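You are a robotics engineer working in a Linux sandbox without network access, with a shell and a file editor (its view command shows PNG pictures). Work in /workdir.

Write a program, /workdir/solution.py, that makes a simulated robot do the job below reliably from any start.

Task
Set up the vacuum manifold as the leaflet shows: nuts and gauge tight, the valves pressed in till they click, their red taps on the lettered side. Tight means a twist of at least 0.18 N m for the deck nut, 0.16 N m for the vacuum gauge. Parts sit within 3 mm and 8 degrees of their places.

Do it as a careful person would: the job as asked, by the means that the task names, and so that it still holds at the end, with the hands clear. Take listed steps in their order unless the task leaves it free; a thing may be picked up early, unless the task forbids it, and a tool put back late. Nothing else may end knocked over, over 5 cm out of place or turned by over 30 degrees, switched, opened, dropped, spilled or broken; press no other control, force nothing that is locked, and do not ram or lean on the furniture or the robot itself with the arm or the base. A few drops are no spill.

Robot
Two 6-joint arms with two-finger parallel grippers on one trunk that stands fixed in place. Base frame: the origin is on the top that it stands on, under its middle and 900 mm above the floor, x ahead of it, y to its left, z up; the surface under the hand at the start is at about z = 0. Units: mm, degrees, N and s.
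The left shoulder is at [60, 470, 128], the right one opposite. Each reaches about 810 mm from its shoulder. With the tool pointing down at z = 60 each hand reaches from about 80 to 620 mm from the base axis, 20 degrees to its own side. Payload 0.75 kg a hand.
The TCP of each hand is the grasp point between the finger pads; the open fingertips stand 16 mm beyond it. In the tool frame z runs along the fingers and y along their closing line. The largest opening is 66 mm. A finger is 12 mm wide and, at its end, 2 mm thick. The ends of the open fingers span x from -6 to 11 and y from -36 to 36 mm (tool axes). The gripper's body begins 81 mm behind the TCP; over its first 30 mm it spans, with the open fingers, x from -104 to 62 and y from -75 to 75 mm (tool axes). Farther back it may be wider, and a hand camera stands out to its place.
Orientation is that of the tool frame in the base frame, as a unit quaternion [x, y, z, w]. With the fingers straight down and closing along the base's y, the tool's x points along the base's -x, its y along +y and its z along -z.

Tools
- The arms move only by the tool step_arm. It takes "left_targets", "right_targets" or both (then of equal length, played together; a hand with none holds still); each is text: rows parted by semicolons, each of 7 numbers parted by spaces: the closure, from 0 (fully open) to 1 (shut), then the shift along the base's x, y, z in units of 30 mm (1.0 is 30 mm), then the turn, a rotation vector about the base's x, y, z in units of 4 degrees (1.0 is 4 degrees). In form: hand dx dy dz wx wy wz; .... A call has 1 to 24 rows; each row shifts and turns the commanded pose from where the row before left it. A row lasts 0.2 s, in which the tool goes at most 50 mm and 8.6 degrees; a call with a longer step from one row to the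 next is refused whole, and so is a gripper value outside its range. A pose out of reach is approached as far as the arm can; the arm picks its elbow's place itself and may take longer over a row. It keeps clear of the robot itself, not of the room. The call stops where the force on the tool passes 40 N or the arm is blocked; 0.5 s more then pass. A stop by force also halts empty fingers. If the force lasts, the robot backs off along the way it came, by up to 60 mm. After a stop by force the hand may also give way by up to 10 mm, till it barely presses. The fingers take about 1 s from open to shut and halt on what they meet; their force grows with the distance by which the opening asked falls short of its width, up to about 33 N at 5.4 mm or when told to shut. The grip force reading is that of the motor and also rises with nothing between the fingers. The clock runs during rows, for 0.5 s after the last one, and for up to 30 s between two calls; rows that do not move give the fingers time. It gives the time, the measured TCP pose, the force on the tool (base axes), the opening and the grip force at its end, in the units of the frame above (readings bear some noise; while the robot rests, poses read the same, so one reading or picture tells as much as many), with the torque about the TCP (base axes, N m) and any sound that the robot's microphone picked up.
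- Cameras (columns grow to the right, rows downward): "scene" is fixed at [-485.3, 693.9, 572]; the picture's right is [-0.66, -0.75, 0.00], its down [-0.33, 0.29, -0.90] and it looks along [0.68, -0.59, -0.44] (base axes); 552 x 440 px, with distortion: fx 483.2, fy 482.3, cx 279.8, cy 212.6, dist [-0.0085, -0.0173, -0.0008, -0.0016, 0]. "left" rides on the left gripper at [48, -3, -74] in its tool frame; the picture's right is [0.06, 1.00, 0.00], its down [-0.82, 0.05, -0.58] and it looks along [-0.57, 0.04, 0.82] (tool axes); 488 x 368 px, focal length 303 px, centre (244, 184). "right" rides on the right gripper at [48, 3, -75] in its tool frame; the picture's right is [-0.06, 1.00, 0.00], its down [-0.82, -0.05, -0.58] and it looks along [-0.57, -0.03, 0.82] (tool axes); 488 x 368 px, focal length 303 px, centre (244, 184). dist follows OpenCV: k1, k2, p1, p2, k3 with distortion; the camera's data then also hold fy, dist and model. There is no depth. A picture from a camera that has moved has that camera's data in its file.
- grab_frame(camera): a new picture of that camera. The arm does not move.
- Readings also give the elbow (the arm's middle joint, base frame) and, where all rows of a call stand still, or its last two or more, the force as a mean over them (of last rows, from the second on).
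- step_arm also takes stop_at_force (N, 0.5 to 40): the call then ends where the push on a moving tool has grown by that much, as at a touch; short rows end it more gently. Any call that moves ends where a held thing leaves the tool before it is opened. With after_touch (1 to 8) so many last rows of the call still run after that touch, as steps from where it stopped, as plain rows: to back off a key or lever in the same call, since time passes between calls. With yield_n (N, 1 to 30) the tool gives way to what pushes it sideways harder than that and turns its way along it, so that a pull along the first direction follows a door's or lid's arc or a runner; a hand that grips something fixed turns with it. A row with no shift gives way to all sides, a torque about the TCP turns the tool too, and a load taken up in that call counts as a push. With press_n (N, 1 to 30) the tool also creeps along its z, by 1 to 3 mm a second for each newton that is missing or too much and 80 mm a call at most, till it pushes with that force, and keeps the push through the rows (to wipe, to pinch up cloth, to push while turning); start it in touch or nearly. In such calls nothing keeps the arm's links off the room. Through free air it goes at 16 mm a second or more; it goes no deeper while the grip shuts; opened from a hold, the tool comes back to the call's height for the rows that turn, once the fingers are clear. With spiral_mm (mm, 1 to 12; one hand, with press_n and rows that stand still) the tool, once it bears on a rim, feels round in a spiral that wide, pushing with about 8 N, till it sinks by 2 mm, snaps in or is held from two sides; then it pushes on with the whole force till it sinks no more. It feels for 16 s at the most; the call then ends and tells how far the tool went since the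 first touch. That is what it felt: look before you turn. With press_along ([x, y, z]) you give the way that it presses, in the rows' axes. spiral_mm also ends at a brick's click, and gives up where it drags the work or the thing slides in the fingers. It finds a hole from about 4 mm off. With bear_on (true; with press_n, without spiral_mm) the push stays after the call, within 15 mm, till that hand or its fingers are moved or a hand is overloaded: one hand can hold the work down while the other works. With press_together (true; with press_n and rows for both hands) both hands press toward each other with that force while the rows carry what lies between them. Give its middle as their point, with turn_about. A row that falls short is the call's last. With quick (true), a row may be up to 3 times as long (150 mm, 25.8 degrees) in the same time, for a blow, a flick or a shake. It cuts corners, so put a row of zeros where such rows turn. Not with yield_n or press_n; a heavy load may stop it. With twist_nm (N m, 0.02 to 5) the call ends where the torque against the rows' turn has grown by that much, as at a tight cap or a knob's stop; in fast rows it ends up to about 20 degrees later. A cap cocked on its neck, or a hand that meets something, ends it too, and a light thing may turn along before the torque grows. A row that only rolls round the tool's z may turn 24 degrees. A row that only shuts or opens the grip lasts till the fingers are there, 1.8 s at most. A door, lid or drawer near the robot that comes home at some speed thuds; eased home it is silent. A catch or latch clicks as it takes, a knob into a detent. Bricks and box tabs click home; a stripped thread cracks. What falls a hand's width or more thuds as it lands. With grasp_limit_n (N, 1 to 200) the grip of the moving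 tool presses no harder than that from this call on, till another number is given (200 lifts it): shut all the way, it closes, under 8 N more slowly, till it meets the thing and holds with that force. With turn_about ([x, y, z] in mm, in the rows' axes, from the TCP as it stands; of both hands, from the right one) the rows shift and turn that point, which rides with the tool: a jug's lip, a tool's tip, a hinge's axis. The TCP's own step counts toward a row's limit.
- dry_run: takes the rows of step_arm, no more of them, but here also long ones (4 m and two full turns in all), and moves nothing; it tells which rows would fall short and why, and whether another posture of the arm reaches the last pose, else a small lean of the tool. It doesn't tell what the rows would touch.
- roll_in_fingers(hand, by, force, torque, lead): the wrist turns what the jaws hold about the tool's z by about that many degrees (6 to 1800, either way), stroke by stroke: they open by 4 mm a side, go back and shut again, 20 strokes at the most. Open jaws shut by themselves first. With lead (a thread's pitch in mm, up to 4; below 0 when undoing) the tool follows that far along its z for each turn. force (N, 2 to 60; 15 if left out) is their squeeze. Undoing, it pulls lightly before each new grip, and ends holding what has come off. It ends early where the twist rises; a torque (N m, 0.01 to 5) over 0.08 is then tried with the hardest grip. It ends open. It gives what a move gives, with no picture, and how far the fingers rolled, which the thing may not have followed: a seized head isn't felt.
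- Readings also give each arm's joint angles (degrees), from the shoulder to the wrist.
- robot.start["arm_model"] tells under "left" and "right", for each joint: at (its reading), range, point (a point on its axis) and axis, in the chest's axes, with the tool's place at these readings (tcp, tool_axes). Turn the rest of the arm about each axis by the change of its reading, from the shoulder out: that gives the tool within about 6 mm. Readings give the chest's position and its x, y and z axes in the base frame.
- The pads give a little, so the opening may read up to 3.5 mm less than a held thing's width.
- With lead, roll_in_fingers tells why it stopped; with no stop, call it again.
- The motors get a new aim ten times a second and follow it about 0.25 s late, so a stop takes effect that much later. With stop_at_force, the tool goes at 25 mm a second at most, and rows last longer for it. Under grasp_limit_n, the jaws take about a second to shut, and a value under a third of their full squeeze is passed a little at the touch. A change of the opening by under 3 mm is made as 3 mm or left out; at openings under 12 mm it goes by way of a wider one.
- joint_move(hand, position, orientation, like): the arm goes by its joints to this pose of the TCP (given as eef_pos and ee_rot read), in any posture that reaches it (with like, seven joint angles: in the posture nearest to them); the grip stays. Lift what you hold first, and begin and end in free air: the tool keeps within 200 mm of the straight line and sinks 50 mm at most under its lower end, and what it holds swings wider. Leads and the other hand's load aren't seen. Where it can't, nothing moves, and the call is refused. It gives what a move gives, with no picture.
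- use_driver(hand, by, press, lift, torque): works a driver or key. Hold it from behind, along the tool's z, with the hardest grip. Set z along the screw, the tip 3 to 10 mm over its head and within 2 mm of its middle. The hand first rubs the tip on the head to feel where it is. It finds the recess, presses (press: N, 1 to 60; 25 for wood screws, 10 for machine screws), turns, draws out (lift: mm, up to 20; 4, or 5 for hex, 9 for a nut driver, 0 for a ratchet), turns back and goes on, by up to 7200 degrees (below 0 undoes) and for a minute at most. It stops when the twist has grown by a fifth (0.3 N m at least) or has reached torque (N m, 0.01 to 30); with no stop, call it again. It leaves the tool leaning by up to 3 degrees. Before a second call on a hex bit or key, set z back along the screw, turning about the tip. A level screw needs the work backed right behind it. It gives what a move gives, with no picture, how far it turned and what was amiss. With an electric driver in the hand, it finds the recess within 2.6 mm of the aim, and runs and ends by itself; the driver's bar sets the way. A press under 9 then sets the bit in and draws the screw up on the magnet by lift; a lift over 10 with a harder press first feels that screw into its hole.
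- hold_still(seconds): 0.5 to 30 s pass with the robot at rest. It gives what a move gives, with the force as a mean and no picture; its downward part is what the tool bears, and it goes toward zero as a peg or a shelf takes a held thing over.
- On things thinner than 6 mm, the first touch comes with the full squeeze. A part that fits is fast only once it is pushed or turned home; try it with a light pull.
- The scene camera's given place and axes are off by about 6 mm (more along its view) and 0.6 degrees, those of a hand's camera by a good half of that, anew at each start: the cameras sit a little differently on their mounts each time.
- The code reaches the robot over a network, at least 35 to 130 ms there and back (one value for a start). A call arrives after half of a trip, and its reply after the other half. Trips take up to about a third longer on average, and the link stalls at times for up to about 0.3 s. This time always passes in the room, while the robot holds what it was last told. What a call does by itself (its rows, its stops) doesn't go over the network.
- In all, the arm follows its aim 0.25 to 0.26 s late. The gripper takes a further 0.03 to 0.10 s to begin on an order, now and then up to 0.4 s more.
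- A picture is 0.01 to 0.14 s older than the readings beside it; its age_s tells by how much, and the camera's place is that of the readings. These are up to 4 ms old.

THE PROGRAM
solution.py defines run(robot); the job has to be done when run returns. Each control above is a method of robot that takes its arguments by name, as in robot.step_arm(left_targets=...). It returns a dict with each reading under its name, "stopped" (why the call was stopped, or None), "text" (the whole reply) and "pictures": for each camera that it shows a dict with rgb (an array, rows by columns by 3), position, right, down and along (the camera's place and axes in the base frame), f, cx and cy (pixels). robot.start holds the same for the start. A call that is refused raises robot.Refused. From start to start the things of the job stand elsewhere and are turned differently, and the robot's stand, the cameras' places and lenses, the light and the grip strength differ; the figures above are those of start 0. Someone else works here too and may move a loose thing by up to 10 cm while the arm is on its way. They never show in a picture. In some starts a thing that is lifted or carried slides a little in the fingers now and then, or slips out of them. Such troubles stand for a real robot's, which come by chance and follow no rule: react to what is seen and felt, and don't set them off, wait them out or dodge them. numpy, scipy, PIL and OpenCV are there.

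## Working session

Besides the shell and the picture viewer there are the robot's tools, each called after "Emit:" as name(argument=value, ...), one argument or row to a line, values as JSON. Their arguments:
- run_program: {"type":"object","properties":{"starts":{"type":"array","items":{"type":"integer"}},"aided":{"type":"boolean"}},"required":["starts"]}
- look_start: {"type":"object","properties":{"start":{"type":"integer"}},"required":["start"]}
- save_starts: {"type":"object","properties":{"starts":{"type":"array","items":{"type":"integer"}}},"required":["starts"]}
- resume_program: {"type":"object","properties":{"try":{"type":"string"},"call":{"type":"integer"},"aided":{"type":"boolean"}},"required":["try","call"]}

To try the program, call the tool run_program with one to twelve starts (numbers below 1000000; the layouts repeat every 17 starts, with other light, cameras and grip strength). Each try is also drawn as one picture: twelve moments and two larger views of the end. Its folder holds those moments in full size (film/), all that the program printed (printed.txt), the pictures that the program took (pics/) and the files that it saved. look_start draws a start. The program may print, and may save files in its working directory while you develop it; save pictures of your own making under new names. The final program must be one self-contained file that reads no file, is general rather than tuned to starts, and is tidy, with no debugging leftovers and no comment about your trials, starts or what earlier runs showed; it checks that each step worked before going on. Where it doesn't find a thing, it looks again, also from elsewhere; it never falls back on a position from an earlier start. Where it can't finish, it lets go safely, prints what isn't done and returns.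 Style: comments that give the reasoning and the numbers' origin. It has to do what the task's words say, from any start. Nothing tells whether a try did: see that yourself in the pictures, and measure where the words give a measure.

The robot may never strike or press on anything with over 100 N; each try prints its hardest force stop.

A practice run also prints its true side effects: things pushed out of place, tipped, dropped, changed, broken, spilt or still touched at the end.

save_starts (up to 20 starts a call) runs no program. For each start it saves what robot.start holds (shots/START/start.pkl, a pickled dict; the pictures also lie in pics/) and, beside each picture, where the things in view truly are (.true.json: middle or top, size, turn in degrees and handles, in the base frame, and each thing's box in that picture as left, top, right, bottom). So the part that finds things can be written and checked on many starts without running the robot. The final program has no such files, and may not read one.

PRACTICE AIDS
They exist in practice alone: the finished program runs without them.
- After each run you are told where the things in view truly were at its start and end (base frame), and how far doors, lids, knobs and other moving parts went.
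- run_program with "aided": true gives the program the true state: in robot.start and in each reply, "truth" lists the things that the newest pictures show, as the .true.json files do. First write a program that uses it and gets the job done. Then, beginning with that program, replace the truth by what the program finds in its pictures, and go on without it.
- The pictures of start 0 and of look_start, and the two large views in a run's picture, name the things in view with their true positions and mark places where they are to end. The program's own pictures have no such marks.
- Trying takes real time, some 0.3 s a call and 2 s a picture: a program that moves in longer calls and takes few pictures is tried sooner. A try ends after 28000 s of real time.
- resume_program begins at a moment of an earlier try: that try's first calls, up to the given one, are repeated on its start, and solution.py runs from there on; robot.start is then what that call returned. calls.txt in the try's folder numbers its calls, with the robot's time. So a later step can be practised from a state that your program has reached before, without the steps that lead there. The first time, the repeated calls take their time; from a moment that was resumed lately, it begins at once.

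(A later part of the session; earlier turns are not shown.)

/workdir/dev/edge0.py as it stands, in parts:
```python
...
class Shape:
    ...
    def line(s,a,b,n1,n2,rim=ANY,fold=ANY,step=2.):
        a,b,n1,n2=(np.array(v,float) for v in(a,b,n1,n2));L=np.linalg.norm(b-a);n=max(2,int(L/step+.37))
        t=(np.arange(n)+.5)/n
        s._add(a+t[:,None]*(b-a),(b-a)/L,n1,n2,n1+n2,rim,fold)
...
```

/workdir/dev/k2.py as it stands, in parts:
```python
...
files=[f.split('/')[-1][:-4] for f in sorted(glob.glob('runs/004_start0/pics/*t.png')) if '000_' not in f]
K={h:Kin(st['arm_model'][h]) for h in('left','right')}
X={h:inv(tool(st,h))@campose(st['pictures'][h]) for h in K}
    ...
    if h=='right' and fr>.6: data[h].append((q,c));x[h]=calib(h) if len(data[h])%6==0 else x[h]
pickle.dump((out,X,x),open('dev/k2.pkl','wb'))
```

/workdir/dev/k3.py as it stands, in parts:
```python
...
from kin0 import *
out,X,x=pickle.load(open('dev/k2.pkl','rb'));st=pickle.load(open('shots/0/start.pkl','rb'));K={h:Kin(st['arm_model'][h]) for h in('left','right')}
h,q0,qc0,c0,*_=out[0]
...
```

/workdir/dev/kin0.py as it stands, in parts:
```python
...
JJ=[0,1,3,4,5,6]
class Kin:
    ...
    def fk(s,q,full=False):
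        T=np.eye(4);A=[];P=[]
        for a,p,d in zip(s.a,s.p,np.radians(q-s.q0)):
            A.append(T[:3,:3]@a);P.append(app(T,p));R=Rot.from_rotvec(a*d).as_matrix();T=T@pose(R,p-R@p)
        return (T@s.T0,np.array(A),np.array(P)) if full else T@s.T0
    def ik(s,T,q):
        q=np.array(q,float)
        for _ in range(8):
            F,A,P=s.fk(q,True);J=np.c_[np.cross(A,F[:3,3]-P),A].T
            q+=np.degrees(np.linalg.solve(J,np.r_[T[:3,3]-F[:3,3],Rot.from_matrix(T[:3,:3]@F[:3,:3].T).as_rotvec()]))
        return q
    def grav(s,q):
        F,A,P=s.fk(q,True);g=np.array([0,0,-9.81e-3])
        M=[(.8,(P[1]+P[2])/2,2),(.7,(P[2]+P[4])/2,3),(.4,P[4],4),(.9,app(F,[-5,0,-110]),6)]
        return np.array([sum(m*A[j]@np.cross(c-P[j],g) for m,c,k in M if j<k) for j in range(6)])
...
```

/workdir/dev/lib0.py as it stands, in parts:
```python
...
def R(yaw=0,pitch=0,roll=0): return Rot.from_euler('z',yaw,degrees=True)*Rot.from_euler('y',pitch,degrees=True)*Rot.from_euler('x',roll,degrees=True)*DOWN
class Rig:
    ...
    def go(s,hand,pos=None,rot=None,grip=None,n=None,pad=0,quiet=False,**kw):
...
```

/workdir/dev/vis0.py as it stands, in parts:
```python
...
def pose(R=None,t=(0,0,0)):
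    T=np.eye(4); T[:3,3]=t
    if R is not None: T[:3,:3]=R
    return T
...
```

```bash
cd /workdir; cat > dev/k4.py <<'E'
import sys; sys.path.insert(0,'dev')
from kin0 import *
out,X,x=pickle.load(open('dev/k2.pkl','rb'));st=pickle.load(open('shots/0/start.pkl','rb'));K={h:Kin(st['arm_model'][h]) for h in('left','right')}
for hh in K:
    D=[o for o in out[61:] if o[0]==hh]
    prev=None
    for h,q,qc,c,H,fr,n,r in D:
        if prev is not None and hh=='left': print('dq',(q-prev).round(0),'c-q',qc-q,'g',K[h].grav(q),round(fr,2),n)
        prev=q
    dq=np.vstack([np.zeros(6),np.diff([o[1] for o in D],axis=0)])
    def run(use,verbose=False):
        def res(x):
            x=x*use;R=[]
            for (h,q,qc,c,H,fr,n,r),d in zip(D[1:],dq[1:]):
                if fr<.6: continue
                g=K[h].grav(q);qr=np.radians(q)
                T=exp(x[24:30]*[1,1,1,.01745,.01745,.01745])@K[h].fk(q+x[:6]+x[12:18]*g+x[18:24]*np.tanh(d/2)+x[30:36]*np.tanh(g/.05)+x[36:42]*(q-K[h].q0)/100)@X[h]@exp(x[6:12]*[1,1,1,.01745,.01745,.01745])
                e=log(inv(c)@T);Cv=np.linalg.inv(H+1e-6*np.eye(6))+np.diag([.3**2]*3+[.002**2]*3)
                R.append(np.linalg.cholesky(np.linalg.inv(Cv)).T@e if not verbose else np.r_[(T@[-0,0,100,1]-c@[0,0,100,1])[:3],np.degrees(c[:3,:3]@e[3:])])
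            return np.array(R) if verbose else np.r_[np.concatenate(R),x/np.r_[[2]*6,3,3,3,.4,.4,.4,[1]*6,[1]*6,3,3,3,.5,.5,.5,[1]*6,[2]*6]]
        s=least_squares(res,np.zeros(42),loss='soft_l1');verbose=True;e=res(s.x)
        print(hh,round(s.cost),len(e),'rms',e.std(0));print('   ',[(n,s.x[i*6:i*6+6].round(2).tolist()) for i,n in enumerate(['off','eye','flex','back','base','gsign','gain']) if use[i*6]])
        return e
    for u in([1,1,0,0,0,0,0],[1,1,1,0,0,0,0],[1,1,1,1,0,0,0],[1,1,1,0,0,1,0],[1,1,1,0,1,0,0],[1,1,1,0,0,0,1],[1,1,1,1,1,1,1]): e=run(np.repeat(u,6))
E
python3 dev/k4.py
```

```text
dq [ -2.   4. -12.  -2.  13. -56.] c-q [ 0.33 -0.07  0.97 -0.99 -1.06  0.06] g [ 0.    6.58  4.83  0.02 -0.03 -0.  ] 0.88 1306
dq [ 17. -15.  24. -13. -24.  99.] c-q [-0.07 -0.48  0.3   0.43 -0.4   0.24] g [0.   4.85 4.94 0.24 0.12 0.01] 0.89 999
dq [-17.   1.   0.  18.  -4. -48.] c-q [-0.01  1.21 -0.45 -0.32 -0.18 -0.05] g [ 0.    5.03  4.98 -0.01  0.2   0.01] 0.85 1131
dq [ 17.  11. -20. -12.  27.  25.] c-q [-0.08  0.71  0.16  0.04 -0.26  0.49] g [ 0.    6.25  4.79  0.16 -0.06 -0.01] 0.89 1138
dq [-10. -15.  21.   2. -21. -31.] c-q [-0.22 -0.66  0.84 -0.15 -0.59 -0.13] g [ 0.    4.6   4.98  0.11  0.16 -0.  ] 0.85 1019
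dq [  5.  11. -12.  -0.   6.  59.] c-q [-0.14  0.83 -0.28  0.9  -0.22  0.1 ] g [0.   5.9  4.87 0.14 0.05 0.  ] 0.81 939
dq [ 1. -2.  4. -3. -6. -2.] c-q [ 0.08 -1.12  0.95  0.27 -0.75 -0.06] g [0.   5.66 4.9  0.17 0.1  0.01] 0.89 847
dq [-1. -1.  6. -5. -4. -1.] c-q [-0.47 -0.6   0.45  0.47 -0.49 -0.36] g [0.   5.4  4.83 0.22 0.09 0.  ] 0.88 727
dq [ -68.  -12.   18.   24.    8. -156.] c-q [ 1.16  0.64  0.77 -1.12 -2.69  0.99] g [ 0.    3.59  4.53 -0.16 -0.08  0.01] 0.82 1381
dq [ 15.   8. -10.  -6.   7.  33.] c-q [ 1.03  0.78  0.08 -1.07 -1.22  1.11] g [ 0.    4.54  4.53 -0.06 -0.13  0.01] 0.73 924
dq [ 11. -13.  11.  -6.  -9.  87.] c-q [ 0.3   0.25  0.65 -0.21 -0.96  0.62] g [ 0.    3.15  4.72  0.08  0.02 -0.  ] 0.64 1341
dq [  0.   0.  -2.  -2.   1. -19.] c-q [ 0.25  1.4   0.04 -0.63 -0.78  0.36] g [ 0.    3.23  4.76  0.1   0.03 -0.  ] 0.65 1236
dq [24. -1.  2. -9.  4. 43.] c-q [-0.43  0.85  0.51  0.38 -0.67  0.13] g [ 0.    2.99  4.67  0.23 -0.06 -0.01] 0.7 1302
dq [-24.  21. -16.  16.   2. -24.] c-q [ 0.09  1.57 -0.63  0.21  0.04  0.08] g [ 0.    5.44  4.45  0.01 -0.14 -0.01] 0.82 1032
dq [-18. -13.   3.  -0.   6. -92.] c-q [ 1.03 -1.31  1.22 -0.95 -1.66  0.86] g [ 0.    4.12  4.71 -0.05 -0.08  0.  ] 0.73 1078
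dq [  1.   3.   1.   2.  -2. -18.] c-q [ 1.2   0.17  1.43 -0.92 -2.06  0.6 ] g [ 0.    4.35  4.62 -0.08 -0.11  0.01] 0.85 1191
dq [  2.  -6.  11. -10.  -7.  50.] c-q [ 1.76 -0.44  1.17 -1.08 -1.18  2.1 ] g [ 0.    3.53  4.55  0.08 -0.07 -0.  ] 0.7 1164
dq [-18. -20.  11.  12.  -2.  25.] c-q [ 1.8  -0.15  1.19 -0.75 -0.79  2.04] g [ 0.    1.46  4.89 -0.06  0.08  0.  ] 0.73 1358
dq [  6.   6.  -7.  -8.   1. -60.] c-q [ 1.66  0.44  0.83 -1.76 -1.87  1.99] g [ 0.    2.12  4.9   0.01  0.08 -0.  ] 0.74 1231
dq [-3. -2. -4.  6. 10. 49.] c-q [ 1.22 -0.1   0.42 -0.67 -0.9   1.34] g [ 0.    1.88  4.88 -0.04  0.03  0.  ] 0.77 1476
dq [-24.  16.  -9.   3.   2. -92.] c-q [ 0.97 -0.29  1.09 -0.65 -2.32  0.91] g [ 0.    3.56  4.67 -0.13 -0.13  0.01] 0.84 1507
dq [ 11.  -5.  14.   0. -19.  -4.] c-q [ 1.72 -1.72  2.09 -0.81 -2.98  1.54] g [ 0.    2.9   4.66 -0.13  0.01 -0.  ] 0.79 1739
dq [ 11.   2.  -2. -10.   8.  25.] c-q [ 1.21  0.26  0.98 -1.21 -2.06  1.36] g [ 0.    3.03  4.6   0.01 -0.06  0.  ] 0.84 1434
dq [ 19. -16.   9.  -5.  -4.  85.] c-q [ 2.07  0.54  1.08 -1.03 -0.85  2.5 ] g [ 0.    1.5   4.89  0.13  0.1  -0.  ] 0.74 1358
left 306 24 rms [1.41 2.89 1.32 0.22 0.25 0.18]
    [('off', [-0.96, -0.2, 0.4, 2.97, -1.92, -0.07]), ('eye', [1.71, -4.82, -14.38, 0.18, -0.11, -0.11])]
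left 285 24 rms [1.43 2.67 1.   0.19 0.29 0.17]
    [('off', [-0.96, -0.16, 4.5, 2.97, -1.84, -0.09]), ('eye', [2.02, -4.63, -14.09, 0.08, -0.09, -0.1]), ('flex', [0.0, 0.01, -0.88, 0.89, 0.12, 0.03])]
left 280 24 rms [1.42 2.69 0.9  0.19 0.3  0.16]
    [('off', [-0.96, -0.09, 3.82, 2.98, -1.82, -0.11]), ('eye', [1.98, -4.73, -14.04, 0.04, -0.09, -0.09]), ('flex', [0.0, -0.01, -0.73, 1.28, 0.05, 0.01]), ('back', [-0.03, 0.05, -0.02, 0.03, -0.01, -0.08])]
left 284 24 rms [1.45 2.65 1.01 0.21 0.29 0.16]
    [('off', [-0.96, -0.14, 4.19, 2.96, -1.82, -0.09]), ('eye', [1.98, -4.72, -13.97, 0.1, -0.11, -0.11]), ('flex', [-0.0, 0.01, -0.92, 1.59, -0.61, 0.0]), ('gsign', [-0.0, -0.04, 0.51, -0.12, 0.12, 0.03])]
left 132 24 rms [0.59 0.95 0.76 0.24 0.21 0.15]
    [('off', [-0.13, 0.77, -1.66, 2.77, -1.39, -0.11]), ('eye', [1.05, -3.51, -7.2, 0.27, 0.03, 0.01]), ('flex', [-0.0, 0.03, 0.11, -0.09, 0.3, 0.03]), ('base', [-2.21, 1.08, 4.55, -0.46, 0.01, 0.92])]
left 264 24 rms [1.   2.25 0.82 0.22 0.32 0.29]
    [('off', [-0.84, -1.41, 6.28, 2.98, -1.85, 0.06]), ('eye', [1.58, -3.32, -13.92, 0.15, -0.15, -0.14]), ('flex', [0.0, 0.16, -1.16, -0.24, 0.53, 0.27]), ('gain', [0.9, -1.73, -0.5, -0.5, 0.48, 0.65])]
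left 115 24 rms [0.47 0.88 0.78 0.23 0.2  0.1 ]
    [('off', [-0.14, 1.63, -1.61, 2.8, -1.89, -0.22]), ('eye', [0.99, -3.43, -7.48, 0.32, 0.08, 0.05]), ('flex', [-0.0, -0.13, 0.24, -0.28, -0.19, 0.01]), ('back', [-0.02, 0.07, 0.06, -0.03, 0.04, -0.04]), ('base', [-2.34, 1.01, 5.97, -0.49, -0.03, 1.08]), ('gsign', [-0.0, 0.33, -0.33, 0.06, -0.0, 0.18]), ('gain', [-0.56, 0.74, -0.66, 0.81, -0.77, -0.08])]
right 193 22 rms [1.28 1.71 1.06 0.26 0.33 0.05]
    [('off', [0.08, -0.32, 0.58, 1.69, -2.38, -2.81]), ('eye', [0.4, -3.14, -1.96, 0.01, -0.26, -0.3])]
right 188 22 rms [1.22 1.56 0.95 0.29 0.33 0.08]
    [('off', [0.05, -0.73, -0.66, 1.77, -2.18, -2.85]), ('eye', [0.43, -3.75, -0.53, -0.02, -0.32, -0.35]), ('flex', [0.0, 0.03, 0.23, 0.52, 0.37, 0.04])]
right 186 22 rms [1.25 1.59 0.93 0.29 0.33 0.09]
    [('off', [0.06, -0.77, -0.71, 1.79, -2.18, -2.83]), ('eye', [0.38, -3.76, -0.41, -0.02, -0.32, -0.35]), ('flex', [0.0, 0.04, 0.24, 0.78, 0.31, 0.05]), ('back', [0.0, 0.01, 0.0, 0.07, -0.04, 0.0])]
right 188 22 rms [1.21 1.53 0.95 0.3  0.34 0.08]
    [('off', [0.05, -0.59, -0.54, 1.77, -2.17, -2.85]), ('eye', [0.43, -3.81, -0.43, -0.03, -0.33, -0.36]), ('flex', [0.0, 0.03, 0.23, 0.46, 0.35, 0.01]), ('gsign', [0.0, -0.14, -0.13, 0.02, 0.03, 0.16])]
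right 84 22 rms [0.62 0.47 0.81 0.17 0.3  0.06]
    [('off', [0.23, 0.55, -2.87, 1.54, -2.34, -3.46]), ('eye', [-0.82, -0.07, -1.83, 0.24, -0.21, -0.23]), ('flex', [0.0, -0.04, 0.56, -0.64, -0.8, 0.13]), ('base', [-2.13, -1.7, -1.71, 0.02, 0.02, -0.77])]
right 179 22 rms [1.25 1.54 0.9  0.25 0.34 0.07]
    [('off', [0.07, -1.45, 0.46, 1.8, -2.49, -2.8]), ('eye', [0.03, -3.65, -0.13, 0.05, -0.36, -0.36]), ('flex', [-0.0, 0.09, 0.1, 0.39, -1.13, 0.0]), ('gain', [0.1, -1.1, -0.71, -0.32, -1.68, 0.09])]
right 73 22 rms [0.56 0.37 0.8  0.19 0.26 0.07]
    [('off', [0.17, -0.07, -0.94, 1.56, -2.69, -3.53]), ('eye', [-1.21, 0.46, -1.99, 0.28, -0.18, -0.2]), ('flex', [-0.0, 0.01, 0.34, 0.24, -0.31, -0.02]), ('back', [0.03, -0.02, -0.04, 0.04, -0.09, 0.02]), ('base', [-2.3, -1.05, -1.2, -0.01, 0.01, -0.85]), ('gsign', [0.0, -0.02, -0.22, -0.05, -0.12, -0.35]), ('gain', [0.19, -0.92, -0.55, 1.18, 0.1, 0.14])]
```

```bash
cd /workdir; cat > solution.py <<'E'
import sys; sys.path.insert(0,'/workdir/dev')
from lib0 import *
import kin0
from kin0 import Kin,JJ,tool
def run(robot):
    g=Rig(robot);h='left';K=Kin(robot.start['arm_model'][h])
    def rd(r):
        q0=np.array(r[h+'_joint angles'])[JJ]
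        def res(q):
            F,A,P=K.fk(q,True);return np.r_[(q-q0)/.03,(F[:3,3]-r[h+'_eef_pos'])/.03]
        return kin0.least_squares(res,q0).x
    g.go('right',[280,-250,220],R(),quiet=True)
    g.go(h,[250,150,150],R(),pad=2,quiet=True)
    qc=K.ik(kin0.pose(R().as_matrix(),[250,150,150]),rd(g.r));qs=qc.copy();last=rd(g.r)
    def to(d,n=1,pad=0):
        nonlocal last
        T=K.fk(qs+d);g.go(h,T[:3,3],Rot.from_matrix(T[:3,:3]),n=n,pad=pad,quiet=True);q=rd(g.r)
        print(round(d,2),n,pad,'dq',(q-last).round(2),'c-q',(qs+d-q).round(2));last=q
    d=0
    for i in range(12): d+=.15;to(d)
    for i in range(20): d-=.15;to(d)
    for s,n in[(3,1),(.3,1),(.5,1),(1,1),(2,1),(-3,1),(-1,1),(-2,1),(-2,4),(4,4),(1,4),(-4,8),(4,8),(-4,2),(4,2)]: d+=s;to(d,n)
    to(d);to(d);to(d,1,10)
E
```

```text
(no output)
```

Emit:
run_program(
  starts=[1],
)

```text
start 1: the program crashed; ended at 29 s after 35 calls; force stops 0; side effects: none; picture: runs/006_start1/film.png
truly, at the start (base frame, mm): manifold base middle [246.0, 137.0, 42.0], turned -79.0 degrees; waste trough middle [284.0, -114.0, 22.0], turned 8.0 degrees; manifold deck middle [326.0, 357.0, 6.0], turned 0.0 degrees; spin column middle [267.0, 513.0, 26.0], turned -89.0 degrees; column funnel middle [207.0, -199.0, 34.0], turned -88.0 degrees; spin column middle [312.0, 514.0, 26.0], turned -89.0 degrees; column funnel middle [252.0, -198.0, 34.0], turned -88.0 degrees; spin column middle [357.0, 515.0, 26.0], turned -89.0 degrees; column funnel middle [297.0, -196.0, 34.0], turned -88.0 degrees; spin column middle [402.0, 516.0, 26.0], turned -89.0 degrees; column funnel middle [342.0, -194.0, 34.0], turned -88.0 degrees; deck nut middle [109.0, -212.0, 8.0], turned -77.0 degrees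; deck nut middle [133.0, -273.0, 8.0], turned -108.0 degrees; vacuum gauge middle [427.0, -253.0, 18.0], turned -123.0 degrees; luer valve middle [265.0, 468.0, 29.0], turned -89.0 degrees; luer valve middle [310.0, 469.0, 29.0], turned -89.0 degrees
truly, at the end (base frame, mm): manifold base middle [246.0, 137.0, 42.0], turned -79.0 degrees; waste trough middle [284.0, -114.0, 22.0], turned 8.0 degrees; manifold deck middle [326.0, 357.0, 6.0], turned 0.0 degrees; spin column middle [267.0, 513.0, 26.0], turned -89.0 degrees; column funnel middle [207.0, -199.0, 34.0], turned -88.0 degrees; spin column middle [312.0, 514.0, 26.0], turned -89.0 degrees; column funnel middle [252.0, -198.0, 34.0], turned -88.0 degrees; spin column middle [357.0, 515.0, 26.0], turned -89.0 degrees; column funnel middle [297.0, -196.0, 34.0], turned -88.0 degrees; spin column middle [402.0, 516.0, 26.0], turned -89.0 degrees; column funnel middle [342.0, -194.0, 34.0], turned -88.0 degrees; deck nut middle [109.0, -212.0, 8.0], turned -77.0 degrees; deck nut middle [133.0, -273.0, 8.0], turned -108.0 degrees; vacuum gauge middle [427.0, -253.0, 18.0], turned -123.0 degrees; luer valve middle [265.0, 468.0, 29.0], turned -89.0 degrees; luer valve middle [310.0, 469.0, 29.0], turned -89.0 degrees
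dq [-0.12 -0.03 -0.11 -0.21 -0.09 -0.6 ] c-q [-0.17  0.21 -0.89 -0.14 -0.2   0.04]
0.75 1 0 dq [-0.09  0.02 -0.08 -0.29 -0.2  -0.  ] c-q [-0.23  0.04 -0.96  0.   -0.15 -0.11]
0.6 1 0 dq [-0.18 -0.09 -0.06 -0.19 -0.05 -0.1 ] c-q [-0.2  -0.03 -1.05  0.04 -0.25 -0.16]
0.45 1 0 dq [-0.11  0.   -0.16 -0.21 -0.17  0.  ] c-q [-0.24 -0.18 -1.04  0.1  -0.23 -0.31]
0.3 1 0 dq [-0.08 -0.02 -0.3  -0.19 -0.09 -0.  ] c-q [-0.31 -0.31 -0.89  0.14 -0.29 -0.46]
0.15 1 0 dq [-0.15 -0.02 -0.38 -0.13 -0.07  0.  ] c-q [-0.3  -0.44 -0.66  0.12 -0.36 -0.61]
-0.0 1 0 dq [-0.17 -0.01 -0.05 -0.19 -0.22 -0.1 ] c-q [-0.28 -0.58 -0.76  0.15 -0.29 -0.66]
-0.15 1 0 dq [-0.21 -0.04 -0.15 -0.15 -0.1  -0.7 ] c-q [-0.23 -0.68 -0.76  0.15 -0.34 -0.11]
-0.3 1 0 dq [-0.17 -0.09 -0.06 -0.14 -0.35 -0.1 ] c-q [-0.21 -0.74 -0.84  0.14 -0.14 -0.16]
-0.45 1 0 dq [-0.19 -0.02 -0.37  0.    0.03 -0.1 ] c-q [-0.17 -0.87 -0.62 -0.02 -0.32 -0.21]
-0.6 1 0 dq [-0.   -0.54 -0.02 -0.4  -0.49  0.1 ] c-q [-0.32 -0.48 -0.75  0.23  0.02 -0.46]
-0.75 1 0 dq [-0.17 -0.01 -0.26  0.01  0.03 -0.2 ] c-q [-0.29 -0.63 -0.64  0.07 -0.16 -0.41]
-0.9 1 0 dq [-0.25  0.01 -0.12 -0.13 -0.02 -0.1 ] c-q [-0.2  -0.78 -0.67  0.05 -0.29 -0.46]
-1.05 1 0 dq [-0.13 -0.19 -0.08 -0.21 -0.39 -0.2 ] c-q [-0.22 -0.74 -0.74  0.11 -0.05 -0.41]
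-1.2 1 0 dq [-0.21 -0.1  -0.21 -0.   -0.01 -0.3 ] c-q [-0.16 -0.79 -0.67 -0.04 -0.19 -0.26]
Traceback (most recent call last):
  File "solution.py", line 22, in run
    for s,n in[(3,1),(.3,1),(.5,1),(1,1),(2,1),(-3,1),(-1,1),(-2,1),(-2,4),(4,4),(1,4),(-4,8),(4,8),(-4,2),(4,2)]: d+=s;to(d,n)
                                                                                                                        ~~^^^^^
  File "solution.py", line 17, in to
    T=K.fk(qs+d);g.go(h,T[:3,3],Rot.from_matrix(T[:3,:3]),n=n,pad=pad,quiet=True);q=rd(g.r)
                 ~~~~^^^^^^^^^^^^^^^^^^^^^^^^^^^^^^^^^^^^^^^^^^^^^^^^^^^^^^^^^^^^
  File "/workdir/dev/lib0.py", line 20, in go
    r=s.robot.step_arm(**{hand+'_targets':';'.join(rows[i:i+24])},**kw)
Refused: row 1 steps farther than a row can; nothing moved
```

```bash
cd /workdir; head -14 runs/006_start1/printed.txt
```

```text
0.15 1 0 dq [ 0.12 -0.1   0.49  0.01 -0.41  0.2 ] c-q [ 0.02 -0.27 -0.56  0.08  0.15 -0.01]
0.3 1 0 dq [ 0.25 -0.01  0.03 -0.02  0.06  0.3 ] c-q [-0.08 -0.11 -0.44  0.25  0.24 -0.16]
0.45 1 0 dq [0.01 0.01 0.03 0.31 0.21 0.  ] c-q [ 0.06  0.02 -0.32  0.1   0.18 -0.01]
0.6 1 0 dq [ 0.23 -0.05  0.12  0.01  0.04  0.2 ] c-q [-0.02  0.22 -0.29  0.23  0.29 -0.06]
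0.75 1 0 dq [ 0.03 -0.03  0.17  0.31  0.24 -0.  ] c-q [ 0.1   0.4  -0.31  0.07  0.2   0.09]
0.9 1 0 dq [ 0.28  0.02  0.13 -0.01  0.21  0.3 ] c-q [-0.03  0.54 -0.29  0.23  0.14 -0.06]
1.05 1 0 dq [ 0.11 -0.    0.15  0.31  0.07  0.1 ] c-q [ 0.01  0.69 -0.29  0.07  0.22 -0.01]
1.2 1 0 dq [ 0.28 -0.02  0.19 -0.11  0.17  0.2 ] c-q [-0.12  0.86 -0.33  0.33  0.2  -0.06]
1.35 1 0 dq [0.22 0.02 0.02 0.01 0.19 0.1 ] c-q [-0.19  0.99 -0.21  0.47  0.16 -0.01]
1.5 1 0 dq [-0.    0.02  0.19  0.4  -0.02  0.2 ] c-q [-0.03  1.12 -0.25  0.22  0.32 -0.06]
1.65 1 0 dq [0.21 0.02 0.12 0.   0.2  0.2 ] c-q [-0.09  1.25 -0.22  0.37  0.27 -0.11]
1.8 1 0 dq [0.06 0.09 0.09 0.38 0.3  0.1 ] c-q [-0.01  1.31 -0.16  0.14  0.12 -0.06]
1.65 1 0 dq [ 0.02  0.23  0.01  0.01  0.19 -0.  ] c-q [-0.18  0.93 -0.32 -0.02 -0.22 -0.21]
1.5 1 0 dq [-0.15 -0.   -0.02 -0.03 -0.01 -0.1 ] c-q [-0.18  0.79 -0.46 -0.14 -0.36 -0.26]
```

```bash
cd /workdir; python3 - <<'E'
s=open('solution.py').read()
s=s[:s.index("    def to(")]+'''    def path(ds):
        rows=[];p,q=g.cmd[h]
        for d in ds:
            T=K.fk(qs+d);q2=Rot.from_matrix(T[:3,:3])
            rows.append('0 %.5f %.5f %.5f %.5f %.5f %.5f'%(*((T[:3,3]-p)/30),*(np.degrees((q2*q.inv()).as_rotvec())/4)));p,q=T[:3,3],q2
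        g.cmd[h]=(p,q);g.r=robot.step_arm(left_targets=';'.join(rows));return rd(g.r)
    rng=np.random.default_rng(0);B=np.array([.9,2.4,1.6,.9,.9,.9])*[1,1,-1,1,1,1]
    for name,prof in dict(fast=[-1,-1,0],mid=[-1,-1,-.5,0],slow=[-1,-1,-.75,-.5,-.25,0],pad=[-1,-1,-.5,0,0,0],neg=[1,1,.5,0,0,0],dith=[1,-1,.8,-.8,.6,-.6,.4,-.4,.2,-.2,0],dith2=[.8,.8,-.6,-.6,.45,.45,-.3,-.3,.15,0]).items():
        E=[];P=[]
        for i in range(7):
            d=rng.uniform(-.25,.25,6);q=path([d+k*B for k in prof]);E.append(qs+d-q);P.append(K.fk(q)[:3,3]-K.fk(qs+d)[:3,3])
        q2=path([d]);E=np.array(E[1:]);P=np.array(P[1:]);print(name,'lag',E.mean(0).round(2),'sd',E.std(0).round(2),'tip sd',P.std(0).round(2),'creep',(q2-q).round(2))
    T=K.fk(qs)
    for n in(1,2,4,8):
        P=[];E=[]
        for i in range(5):
            d=rng.uniform(-1,1,3);qa=K.ik(kin0.pose(T[:3,:3],T[:3,3]+d+[0,0,18]),qs)-qs;qb=K.ik(kin0.pose(T[:3,:3],T[:3,3]+d),qs)-qs
            q=path([qa,qa]+[qa+(qb-qa)*(k+1)/n for k in range(n)]);P.append(K.fk(q)[:3,3]-T[:3,3]-d);E.append(qs+qb-q)
        print('down',n,np.mean(P,0).round(2),np.std(P,0).round(2),np.mean(E,0).round(2),np.std(E,0).round(2))
'''
open('solution.py','w').write(s)
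E
```

```text
(no output)
```

Emit:
run_program(
  starts=[1,2],
)

```text
start 1: the program ran to its end; ended at 137 s after 78 calls; force stops 0; side effects: none; picture: runs/007_start1/film.png
truly, at the start (base frame, mm): manifold base middle [246.0, 137.0, 42.0], turned -79.0 degrees; waste trough middle [284.0, -114.0, 22.0], turned 8.0 degrees; manifold deck middle [326.0, 357.0, 6.0], turned 0.0 degrees; spin column middle [267.0, 513.0, 26.0], turned -89.0 degrees; column funnel middle [207.0, -199.0, 34.0], turned -88.0 degrees; spin column middle [312.0, 514.0, 26.0], turned -89.0 degrees; column funnel middle [252.0, -198.0, 34.0], turned -88.0 degrees; spin column middle [357.0, 515.0, 26.0], turned -89.0 degrees; column funnel middle [297.0, -196.0, 34.0], turned -88.0 degrees; spin column middle [402.0, 516.0, 26.0], turned -89.0 degrees; column funnel middle [342.0, -194.0, 34.0], turned -88.0 degrees; deck nut middle [109.0, -212.0, 8.0], turned -77.0 degrees; deck nut middle [133.0, -273.0, 8.0], turned -108.0 degrees; vacuum gauge middle [427.0, -253.0, 18.0], turned -123.0 degrees; luer valve middle [265.0, 468.0, 29.0], turned -89.0 degrees; luer valve middle [310.0, 469.0, 29.0], turned -89.0 degrees
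truly, at the end (base frame, mm): manifold base middle [246.0, 137.0, 42.0], turned -79.0 degrees; waste trough middle [284.0, -114.0, 22.0], turned 8.0 degrees; manifold deck middle [326.0, 357.0, 6.0], turned 0.0 degrees; spin column middle [267.0, 513.0, 26.0], turned -89.0 degrees; column funnel middle [207.0, -199.0, 34.0], turned -88.0 degrees; spin column middle [312.0, 514.0, 26.0], turned -89.0 degrees; column funnel middle [252.0, -198.0, 34.0], turned -88.0 degrees; spin column middle [357.0, 515.0, 26.0], turned -89.0 degrees; column funnel middle [297.0, -196.0, 34.0], turned -88.0 degrees; spin column middle [402.0, 516.0, 26.0], turned -89.0 degrees; column funnel middle [342.0, -194.0, 34.0], turned -88.0 degrees; deck nut middle [109.0, -212.0, 8.0], turned -77.0 degrees; deck nut middle [133.0, -273.0, 8.0], turned -108.0 degrees; vacuum gauge middle [427.0, -253.0, 18.0], turned -123.0 degrees; luer valve middle [265.0, 468.0, 29.0], turned -89.0 degrees; luer valve middle [310.0, 469.0, 29.0], turned -89.0 degrees
fast lag [ 0.04  1.46 -1.09  0.3   0.17  0.04] sd [0.06 0.08 0.09 0.11 0.13 0.18] tip sd [0.38 0.2  0.23] creep [ 0.06  0.11 -0.11  0.03  0.09 -0.  ]
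mid lag [ 0.11  1.39 -1.04  0.23  0.21  0.18] sd [0.11 0.13 0.18 0.13 0.13 0.18] tip sd [0.56 0.44 0.28] creep [-0.01  0.06 -0.09  0.09  0.07 -0.  ]
slow lag [ 0.08  1.45 -1.08  0.29  0.08 -0.01] sd [0.09 0.04 0.07 0.07 0.13 0.18] tip sd [0.32 0.5  0.27] creep [ 0.03  0.01 -0.03 -0.04 -0.02  0.  ]
pad lag [ 0.09  1.43 -0.99  0.25  0.05 -0.05] sd [0.08 0.12 0.2  0.12 0.16 0.18] tip sd [0.51 0.54 0.35] creep [ 0.01 -0.01 -0.03  0.01 -0.01 -0.  ]
neg lag [-0.18 -0.54 -0.05 -0.02 -0.43 -0.33] sd [0.05 0.05 0.12 0.16 0.15 0.15] tip sd [0.32 0.18 0.65] creep [-0.01 -0.03  0.03 -0.   -0.02 -0.  ]
dith lag [ 0.01  0.46 -0.68  0.15 -0.17 -0.15] sd [0.06 0.12 0.23 0.08 0.11 0.11] tip sd [0.3  0.79 0.75] creep [-0.   -0.01 -0.02 -0.   -0.01 -0.  ]
dith2 lag [-0.04  0.66 -0.73  0.07 -0.09 -0.22] sd [0.08 0.11 0.09 0.08 0.1  0.11] tip sd [0.58 0.66 0.54] creep [ 0.01 -0.   -0.01  0.   -0.01 -0.  ]
down 1 [-1.04  2.89  4.29] [0.27 0.29 1.12] [ 0.03  0.89 -0.28  0.11 -0.37 -0.08] [0.03 0.07 0.15 0.03 0.13 0.05]
down 2 [-1.53  3.36  3.51] [0.44 0.18 0.41] [ 0.03  0.87 -0.41  0.06 -0.39 -0.05] [0.06 0.09 0.08 0.01 0.13 0.06]
down 4 [-1.53  3.03  5.25] [0.43 0.19 0.31] [ 0.    1.06 -0.32  0.06 -0.4  -0.11] [0.06 0.06 0.07 0.01 0.07 0.09]
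down 8 [-1.88  2.97  4.49] [0.49 0.38 0.49] [-0.04  0.99 -0.37  0.04 -0.38 -0.13] [0.08 0.1  0.05 0.01 0.08 0.09]

start 2: the program ran to its end; ended at 139 s after 78 calls; force stops 0; side effects: none; picture: runs/007_start2/film.png
truly, at the start (base frame, mm): manifold base middle [253.0, 141.0, 42.0], turned -97.0 degrees; waste trough middle [230.0, -104.0, 22.0], turned -12.0 degrees; manifold deck middle [299.0, 365.0, 6.0], turned 0.0 degrees; spin column middle [235.0, 533.0, 26.0], turned -102.0 degrees; column funnel middle [123.0, -218.0, 34.0], turned -94.0 degrees; spin column middle [279.0, 524.0, 26.0], turned -102.0 degrees; column funnel middle [168.0, -222.0, 34.0], turned -94.0 degrees; spin column middle [323.0, 515.0, 26.0], turned -102.0 degrees; column funnel middle [212.0, -225.0, 34.0], turned -94.0 degrees; spin column middle [367.0, 506.0, 26.0], turned -102.0 degrees; column funnel middle [257.0, -228.0, 34.0], turned -94.0 degrees; deck nut middle [167.0, -303.0, 8.0], turned -54.0 degrees; deck nut middle [261.0, -320.0, 8.0], turned -56.0 degrees; vacuum gauge middle [381.0, -330.0, 18.0], turned -80.0 degrees; luer valve middle [223.0, 490.0, 29.0], turned -102.0 degrees; luer valve middle [267.0, 481.0, 29.0], turned -102.0 degrees
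truly, at the end (base frame, mm): manifold base middle [253.0, 141.0, 42.0], turned -97.0 degrees; waste trough middle [230.0, -104.0, 22.0], turned -12.0 degrees; manifold deck middle [299.0, 365.0, 6.0], turned 0.0 degrees; spin column middle [235.0, 533.0, 26.0], turned -102.0 degrees; column funnel middle [123.0, -218.0, 34.0], turned -94.0 degrees; spin column middle [279.0, 524.0, 26.0], turned -102.0 degrees; column funnel middle [168.0, -222.0, 34.0], turned -94.0 degrees; spin column middle [323.0, 515.0, 26.0], turned -102.0 degrees; column funnel middle [212.0, -225.0, 34.0], turned -94.0 degrees; spin column middle [367.0, 506.0, 26.0], turned -102.0 degrees; column funnel middle [257.0, -228.0, 34.0], turned -94.0 degrees; deck nut middle [167.0, -303.0, 8.0], turned -54.0 degrees; deck nut middle [261.0, -320.0, 8.0], turned -56.0 degrees; vacuum gauge middle [381.0, -330.0, 18.0], turned -80.0 degrees; luer valve middle [223.0, 490.0, 29.0], turned -102.0 degrees; luer valve middle [267.0, 481.0, 29.0], turned -102.0 degrees
fast lag [-0.05  1.49 -1.14  0.4   0.22 -0.06] sd [0.08 0.06 0.05 0.08 0.05 0.17] tip sd [0.24 0.33 0.34] creep [-0.02  0.05 -0.08  0.09  0.04  0.  ]
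mid lag [-0.01  1.41 -1.03  0.37  0.05 -0.11] sd [0.08 0.06 0.1  0.06 0.14 0.13] tip sd [0.37 0.16 0.25] creep [ 0.    0.03 -0.06  0.    0.01  0.1 ]
slow lag [ 0.06  1.48 -1.08  0.3   0.12  0.13] sd [0.07 0.08 0.08 0.11 0.05 0.1 ] tip sd [0.21 0.29 0.19] creep [ 0.02  0.04 -0.09  0.01  0.04  0.  ]
pad lag [ 0.06  1.51 -1.08  0.21  0.13  0.01] sd [0.02 0.08 0.1  0.04 0.12 0.15] tip sd [0.09 0.28 0.25] creep [-0.   -0.   -0.02 -0.   -0.01 -0.  ]
neg lag [-0.14 -0.38  0.09 -0.06 -0.53 -0.41] sd [0.09 0.13 0.14 0.17 0.13 0.15] tip sd [0.2  0.36 0.3 ] creep [-0.   -0.01  0.03 -0.    0.02  0.  ]
dith lag [ 0.07  0.6  -0.6   0.14 -0.26 -0.  ] sd [0.04 0.09 0.16 0.04 0.11 0.11] tip sd [0.37 0.39 0.28] creep [-0.   -0.   -0.02 -0.   -0.01 -0.  ]
dith2 lag [-0.02  0.72 -0.77  0.22 -0.14 -0.12] sd [0.04 0.06 0.06 0.12 0.07 0.12] tip sd [0.45 0.31 0.18] creep [-0.01 -0.02  0.04 -0.   -0.03 -0.  ]
down 1 [-1.56  3.24  5.15] [0.19 0.29 0.47] [ 0.02  0.97 -0.22  0.06 -0.61  0.14] [0.03 0.07 0.07 0.01 0.07 0.03]
down 2 [-1.68  3.22  4.48] [0.35 0.22 0.77] [ 0.01  0.95 -0.33  0.05 -0.48  0.  ] [0.05 0.08 0.06 0.01 0.03 0.09]
down 4 [-1.77  3.02  5.99] [0.2  0.21 0.5 ] [-0.02  1.16 -0.3   0.05 -0.46 -0.15] [0.04 0.07 0.06 0.02 0.06 0.1 ]
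down 8 [-1.68  3.23  5.47] [0.29 0.32 0.59] [ 0.01  1.11 -0.33  0.04 -0.45 -0.24] [0.05 0.09 0.06 0.01 0.01 0.09]
```

```bash
cd /workdir; ls -lt --time-style=full-iso runs/00[78]*/{solution.py,printed.txt}; cat runs/00[78]*/printed.txt
```

```text
-rw-r--r-- 1 agent agent 1504 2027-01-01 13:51:03.245962509 +0000 runs/007_start2/printed.txt
-rw-r--r-- 1 agent agent 1504 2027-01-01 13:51:00.905962424 +0000 runs/007_start1/printed.txt
-rw-r--r-- 1 agent agent 2012 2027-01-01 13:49:17.520342716 +0000 runs/007_start1/solution.py
-rw-r--r-- 1 agent agent 2012 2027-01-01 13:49:16.327447947 +0000 runs/007_start2/solution.py
fast lag [ 0.04  1.46 -1.09  0.3   0.17  0.04] sd [0.06 0.08 0.09 0.11 0.13 0.18] tip sd [0.38 0.2  0.23] creep [ 0.06  0.11 -0.11  0.03  0.09 -0.  ]
mid lag [ 0.11  1.39 -1.04  0.23  0.21  0.18] sd [0.11 0.13 0.18 0.13 0.13 0.18] tip sd [0.56 0.44 0.28] creep [-0.01  0.06 -0.09  0.09  0.07 -0.  ]
slow lag [ 0.08  1.45 -1.08  0.29  0.08 -0.01] sd [0.09 0.04 0.07 0.07 0.13 0.18] tip sd [0.32 0.5  0.27] creep [ 0.03  0.01 -0.03 -0.04 -0.02  0.  ]
pad lag [ 0.09  1.43 -0.99  0.25  0.05 -0.05] sd [0.08 0.12 0.2  0.12 0.16 0.18] tip sd [0.51 0.54 0.35] creep [ 0.01 -0.01 -0.03  0.01 -0.01 -0.  ]
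neg lag [-0.18 -0.54 -0.05 -0.02 -0.43 -0.33] sd [0.05 0.05 0.12 0.16 0.15 0.15] tip sd [0.32 0.18 0.65] creep [-0.01 -0.03  0.03 -0.   -0.02 -0.  ]
dith lag [ 0.01  0.46 -0.68  0.15 -0.17 -0.15] sd [0.06 0.12 0.23 0.08 0.11 0.11] tip sd [0.3  0.79 0.75] creep [-0.   -0.01 -0.02 -0.   -0.01 -0.  ]
dith2 lag [-0.04  0.66 -0.73  0.07 -0.09 -0.22] sd [0.08 0.11 0.09 0.08 0.1  0.11] tip sd [0.58 0.66 0.54] creep [ 0.01 -0.   -0.01  0.   -0.01 -0.  ]
down 1 [-1.04  2.89  4.29] [0.27 0.29 1.12] [ 0.03  0.89 -0.28  0.11 -0.37 -0.08] [0.03 0.07 0.15 0.03 0.13 0.05]
down 2 [-1.53  3.36  3.51] [0.44 0.18 0.41] [ 0.03  0.87 -0.41  0.06 -0.39 -0.05] [0.06 0.09 0.08 0.01 0.13 0.06]
down 4 [-1.53  3.03  5.25] [0.43 0.19 0.31] [ 0.    1.06 -0.32  0.06 -0.4  -0.11] [0.06 0.06 0.07 0.01 0.07 0.09]
down 8 [-1.88  2.97  4.49] [0.49 0.38 0.49] [-0.04  0.99 -0.37  0.04 -0.38 -0.13] [0.08 0.1  0.05 0.01 0.08 0.09]
fast lag [-0.05  1.49 -1.14  0.4   0.22 -0.06] sd [0.08 0.06 0.05 0.08 0.05 0.17] tip sd [0.24 0.33 0.34] creep [-0.02  0.05 -0.08  0.09  0.04  0.  ]
mid lag [-0.01  1.41 -1.03  0.37  0.05 -0.11] sd [0.08 0.06 0.1  0.06 0.14 0.13] tip sd [0.37 0.16 0.25] creep [ 0.    0.03 -0.06  0.    0.01  0.1 ]
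slow lag [ 0.06  1.48 -1.08  0.3   0.12  0.13] sd [0.07 0.08 0.08 0.11 0.05 0.1 ] tip sd [0.21 0.29 0.19] creep [ 0.02  0.04 -0.09  0.01  0.04  0.  ]
pad lag [ 0.06  1.51 -1.08  0.21  0.13  0.01] sd [0.02 0.08 0.1  0.04 0.12 0.15] tip sd [0.09 0.28 0.25] creep [-0.   -0.   -0.02 -0.   -0.01 -0.  ]
neg lag [-0.14 -0.38  0.09 -0.06 -0.53 -0.41] sd [0.09 0.13 0.14 0.17 0.13 0.15] tip sd [0.2  0.36 0.3 ] creep [-0.   -0.01  0.03 -0.    0.02  0.  ]
dith lag [ 0.07  0.6  -0.6   0.14 -0.26 -0.  ] sd [0.04 0.09 0.16 0.04 0.11 0.11] tip sd [0.37 0.39 0.28] creep [-0.   -0.   -0.02 -0.   -0.01 -0.  ]
dith2 lag [-0.02  0.72 -0.77  0.22 -0.14 -0.12] sd [0.04 0.06 0.06 0.12 0.07 0.12] tip sd [0.45 0.31 0.18] creep [-0.01 -0.02  0.04 -0.   -0.03 -0.  ]
down 1 [-1.56  3.24  5.15] [0.19 0.29 0.47] [ 0.02  0.97 -0.22  0.06 -0.61  0.14] [0.03 0.07 0.07 0.01 0.07 0.03]
down 2 [-1.68  3.22  4.48] [0.35 0.22 0.77] [ 0.01  0.95 -0.33  0.05 -0.48  0.  ] [0.05 0.08 0.06 0.01 0.03 0.09]
down 4 [-1.77  3.02  5.99] [0.2  0.21 0.5 ] [-0.02  1.16 -0.3   0.05 -0.46 -0.15] [0.04 0.07 0.06 0.02 0.06 0.1 ]
down 8 [-1.68  3.23  5.47] [0.29 0.32 0.59] [ 0.01  1.11 -0.33  0.04 -0.45 -0.24] [0.05 0.09 0.06 0.01 0.01 0.09]
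```

```bash
cd /workdir; cat > dev/k5.py <<'E'
import sys; sys.path.insert(0,'dev')
from kin0 import *
out,X,x=pickle.load(open('dev/k2.pkl','rb'));st=pickle.load(open('shots/0/start.pkl','rb'));K={h:Kin(st['arm_model'][h]) for h in('left','right')}
for h,q,qc,c,H,fr,n,r in out[:36]+out[58:66]:
    F,A,P=K[h].fk(q,True);J=np.c_[np.cross(A,F[:3,3]-P)/1000,A]
    print(qc-q,J@np.r_[r[h+'_wrist_force'],r[h+'_wrist_torque']],r[h+'_wrist_force'])
E
python3 dev/k5.py
```

```text
[ 0.2  -0.84  0.56 -0.2  -0.59  0.14] [-0.55 -0.13 -3.07 -0.23 -1.85 -0.  ] [6.6, -8.1, 2.7]
[-0.01 -0.68  0.4  -0.23 -0.55  0.09] [ 0.11  0.4  -1.28  0.16 -0.93  0.05] [2.5, -5.1, 0.4]
[-0.08 -0.45  0.11 -0.19 -0.46 -0.  ] [ 0.36  0.65 -0.13  0.31 -0.33  0.02] [0.3, -2.6, -1.0]
[-0.09 -0.26 -0.03 -0.19 -0.46 -0.01] [ 0.79  0.58  0.18  0.5  -0.16  0.02] [-1.4, -2.1, -1.3]
[ 0.07 -0.02 -0.27 -0.19 -0.38  0.21] [0.52 0.61 0.76 0.35 0.31 0.06] [-1.8, -0.2, -1.4]
[-0.02  0.16 -0.22 -0.18 -0.34  0.14] [0.22 0.96 2.29 0.17 1.02 0.03] [-3.3, 4.0, -3.6]
[-0.01  0.32 -0.29 -0.19 -0.3   0.12] [0.25 0.75 2.26 0.18 1.06 0.03] [-3.7, 4.4, -3.3]
[ 0.27  0.12 -0.01 -0.19 -0.34  0.4 ] [-0.03  0.17  0.67  0.04  0.4   0.05] [-1.0, 1.5, -0.7]
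[ 0.25 -0.05  0.23 -0.18 -0.39  0.37] [-0.44  0.83  1.71 -0.22  0.69 -0.04] [-0.7, 3.7, -3.0]
[ 0.28 -0.23  0.48 -0.18 -0.44  0.38] [-0.15  0.02 -1.29 -0.05 -0.89 -0.03] [2.8, -3.6, 0.8]
[ 0.25 -0.41  0.66 -0.18 -0.46  0.31] [-0.03 -0.38 -2.42  0.02 -1.4   0.02] [3.8, -6.2, 2.5]
[ 0.24 -0.58  0.42 -0.18 -0.47  0.28] [-0.32 -0.28 -2.55 -0.13 -1.39  0.02] [4.9, -6.5, 2.8]
[ 0.21 -0.72  0.54 -0.16 -0.49  0.3 ] [-0.22 -0.44 -2.66 -0.13 -1.42 -0.04] [4.7, -6.5, 3.1]
[ 0.21 -0.86  0.65 -0.15 -0.51  0.32] [-0.38  0.27 -2.65 -0.18 -1.92 -0.02] [6.0, -8.0, 1.1]
[ 0.08 -0.7   0.4  -0.15 -0.48  0.2 ] [-0.23  0.1  -2.93 -0.05 -1.9  -0.01] [5.8, -8.7, 2.0]
[-0.07 -0.55  0.24 -0.14 -0.49  0.08] [-0.04  0.22 -1.05  0.04 -0.75  0.02] [2.2, -3.7, 0.4]
[-0.21 -0.27 -0.02 -0.15 -0.45 -0.07] [ 0.03  0.78 -0.12  0.09 -0.64  0.06] [1.1, -2.4, -2.1]
[-0.2  -0.63  0.37 -0.16 -0.49 -0.06] [ 0.16 -0.26 -2.92  0.1  -1.77  0.01] [4.3, -8.3, 2.6]
[-0.13 -0.83  0.6  -0.15 -0.54 -0.02] [ 0.26 -0.13 -3.17  0.18 -1.99  0.02] [4.7, -9.5, 2.5]
[-0.11 -0.87  0.64 -0.15 -0.56 -0.03] [ 0.3  -0.15 -3.25  0.21 -1.94  0.04] [4.7, -9.8, 2.9]
[-0.1  -0.91  0.75 -0.14 -0.62 -0.01] [ 0.43 -0.08 -3.25  0.3  -2.03  0.04] [4.5, -10.1, 2.6]
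[-0.22 -0.78  0.51 -0.15 -0.52 -0.13] [ 0.4  -0.32 -3.21  0.25 -1.8   0.01] [4.2, -9.3, 3.3]
[-0.17 -0.82  0.65 -0.14 -0.57 -0.09] [ 0.12 -0.29 -2.89  0.08 -1.65 -0.03] [4.5, -7.9, 2.9]
[ 0.03 -0.49  0.29 -0.14 -0.53  0.11] [ 0.35  0.45 -0.77  0.19 -0.6   0.01] [1.2, -4.0, 0.0]
[ 0.2  -0.15 -0.06 -0.14 -0.47  0.28] [-0.24  0.79  1.02 -0.09  0.32  0.01] [0.0, 1.3, -2.2]
[ 0.31  0.16 -0.35 -0.15 -0.39  0.37] [-0.32  1.02  2.13 -0.21  1.04 -0.03] [-1.3, 4.1, -3.1]
[ 0.3   0.47 -0.34 -0.14 -0.34  0.35] [-0.01  0.75  2.55  0.02  1.44  0.  ] [-3.3, 5.5, -2.9]
[ 0.21  0.81 -0.27 -0.16 -0.27  0.26] [-0.1   0.97  3.24 -0.06  1.66 -0.02] [-3.9, 7.2, -4.3]
[ 0.31  0.9  -0.46 -0.15 -0.21  0.38] [-0.1   0.75  3.   -0.09  1.69 -0.06] [-3.7, 7.1, -3.4]
[ 0.1   1.12 -0.78 -0.13 -0.13  0.21] [-0.12  0.64  3.06 -0.09  1.85 -0.05] [-3.9, 7.6, -3.0]
[ 0.25  1.12 -0.62 -0.14 -0.06  0.36] [-0.22  0.55  2.83 -0.08  1.52  0.01] [-3.6, 7.3, -3.4]
[ 0.09  0.77 -0.22 -0.14 -0.11  0.2 ] [ 0.06 -0.26  0.06 -0.    0.17 -0.02] [-0.6, 0.8, 0.5]
[-0.08  0.45  0.17 -0.14 -0.18  0.04] [0.23 0.18 0.82 0.18 0.28 0.01] [-1.8, 1.7, -1.5]
[-0.12  0.43 -0.15 -0.12 -0.17  0.  ] [ 0.49  0.78  2.09  0.29  0.81 -0.01] [-3.7, 3.6, -3.7]
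[-0.11  0.36 -0.12 -0.12 -0.15 -0.  ] [-0.17  1.05  2.61 -0.07  1.   -0.  ] [-2.6, 5.4, -4.7]
[-0.06  0.3  -0.2  -0.12 -0.24  0.06] [0.12 0.97 2.28 0.09 0.86 0.01] [-2.9, 4.2, -4.2]
[ 0.06  0.43 -0.15 -0.15 -0.04  0.56] [ 0.3   0.21  0.1   0.1   0.08 -0.02] [-0.5, -0.7, -0.1]
[ 0.08  0.42 -0.13 -0.16 -0.06  0.56] [ 0.28 -0.11 -0.03  0.07  0.11 -0.03] [-0.7, -0.2, 0.5]
[ 0.08  0.43 -0.13 -0.16 -0.05  0.55] [ 0.61  0.07  0.16  0.24  0.15 -0.02] [-1.6, -0.6, 0.0]
[ 0.11  0.44 -0.15 -0.17 -0.04  0.57] [ 0.27  0.04  0.03  0.06  0.06 -0.02] [-0.6, -0.4, 0.1]
[ 0.33 -0.07  0.97 -0.99 -1.06  0.06] [0.14 0.75 3.1  0.23 1.57 0.  ] [-5.5, 7.4, -5.2]
[-0.07 -0.48  0.3   0.43 -0.4   0.24] [ 0.39  0.15 -2.73 -0.21 -1.7  -0.03] [2.7, -9.0, 2.2]
[-0.01  1.21 -0.45 -0.32 -0.18 -0.05] [ 0.53  0.45  2.34  0.15  1.28 -0.  ] [-4.6, 4.4, -2.5]
[-0.08  0.71  0.16  0.04 -0.26  0.49] [-0.45  0.73  3.06  0.09  1.46 -0.04] [-1.8, 8.7, -5.2]
```

```bash
cd /workdir; python3 - <<'E'
import cv2,numpy as np
ims=[]
for f in['040_left','069_right']:
    im=cv2.imread(f'runs/004_start0/pics/{f}.png').astype(float);im=(np.clip(im/160,0,1)**.5*255).astype(np.uint8)[110:]
    im=cv2.resize(im,None,fx=2,fy=2,interpolation=cv2.INTER_CUBIC)
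    for x in range(0,488,40): cv2.line(im,(2*x,0),(2*x,516),(0,160,255));cv2.putText(im,str(x),(2*x+2,12),0,.4,(0,0,255))
    for y in range(120,368,40): cv2.line(im,(0,2*(y-110)),(976,2*(y-110)),(0,160,255));cv2.putText(im,str(y),(2,2*(y-110)-2),0,.4,(0,0,255))
    ims.append(im)
cv2.imwrite('dev/m.png',np.hstack(ims))
E
```

```text
(no output)
```

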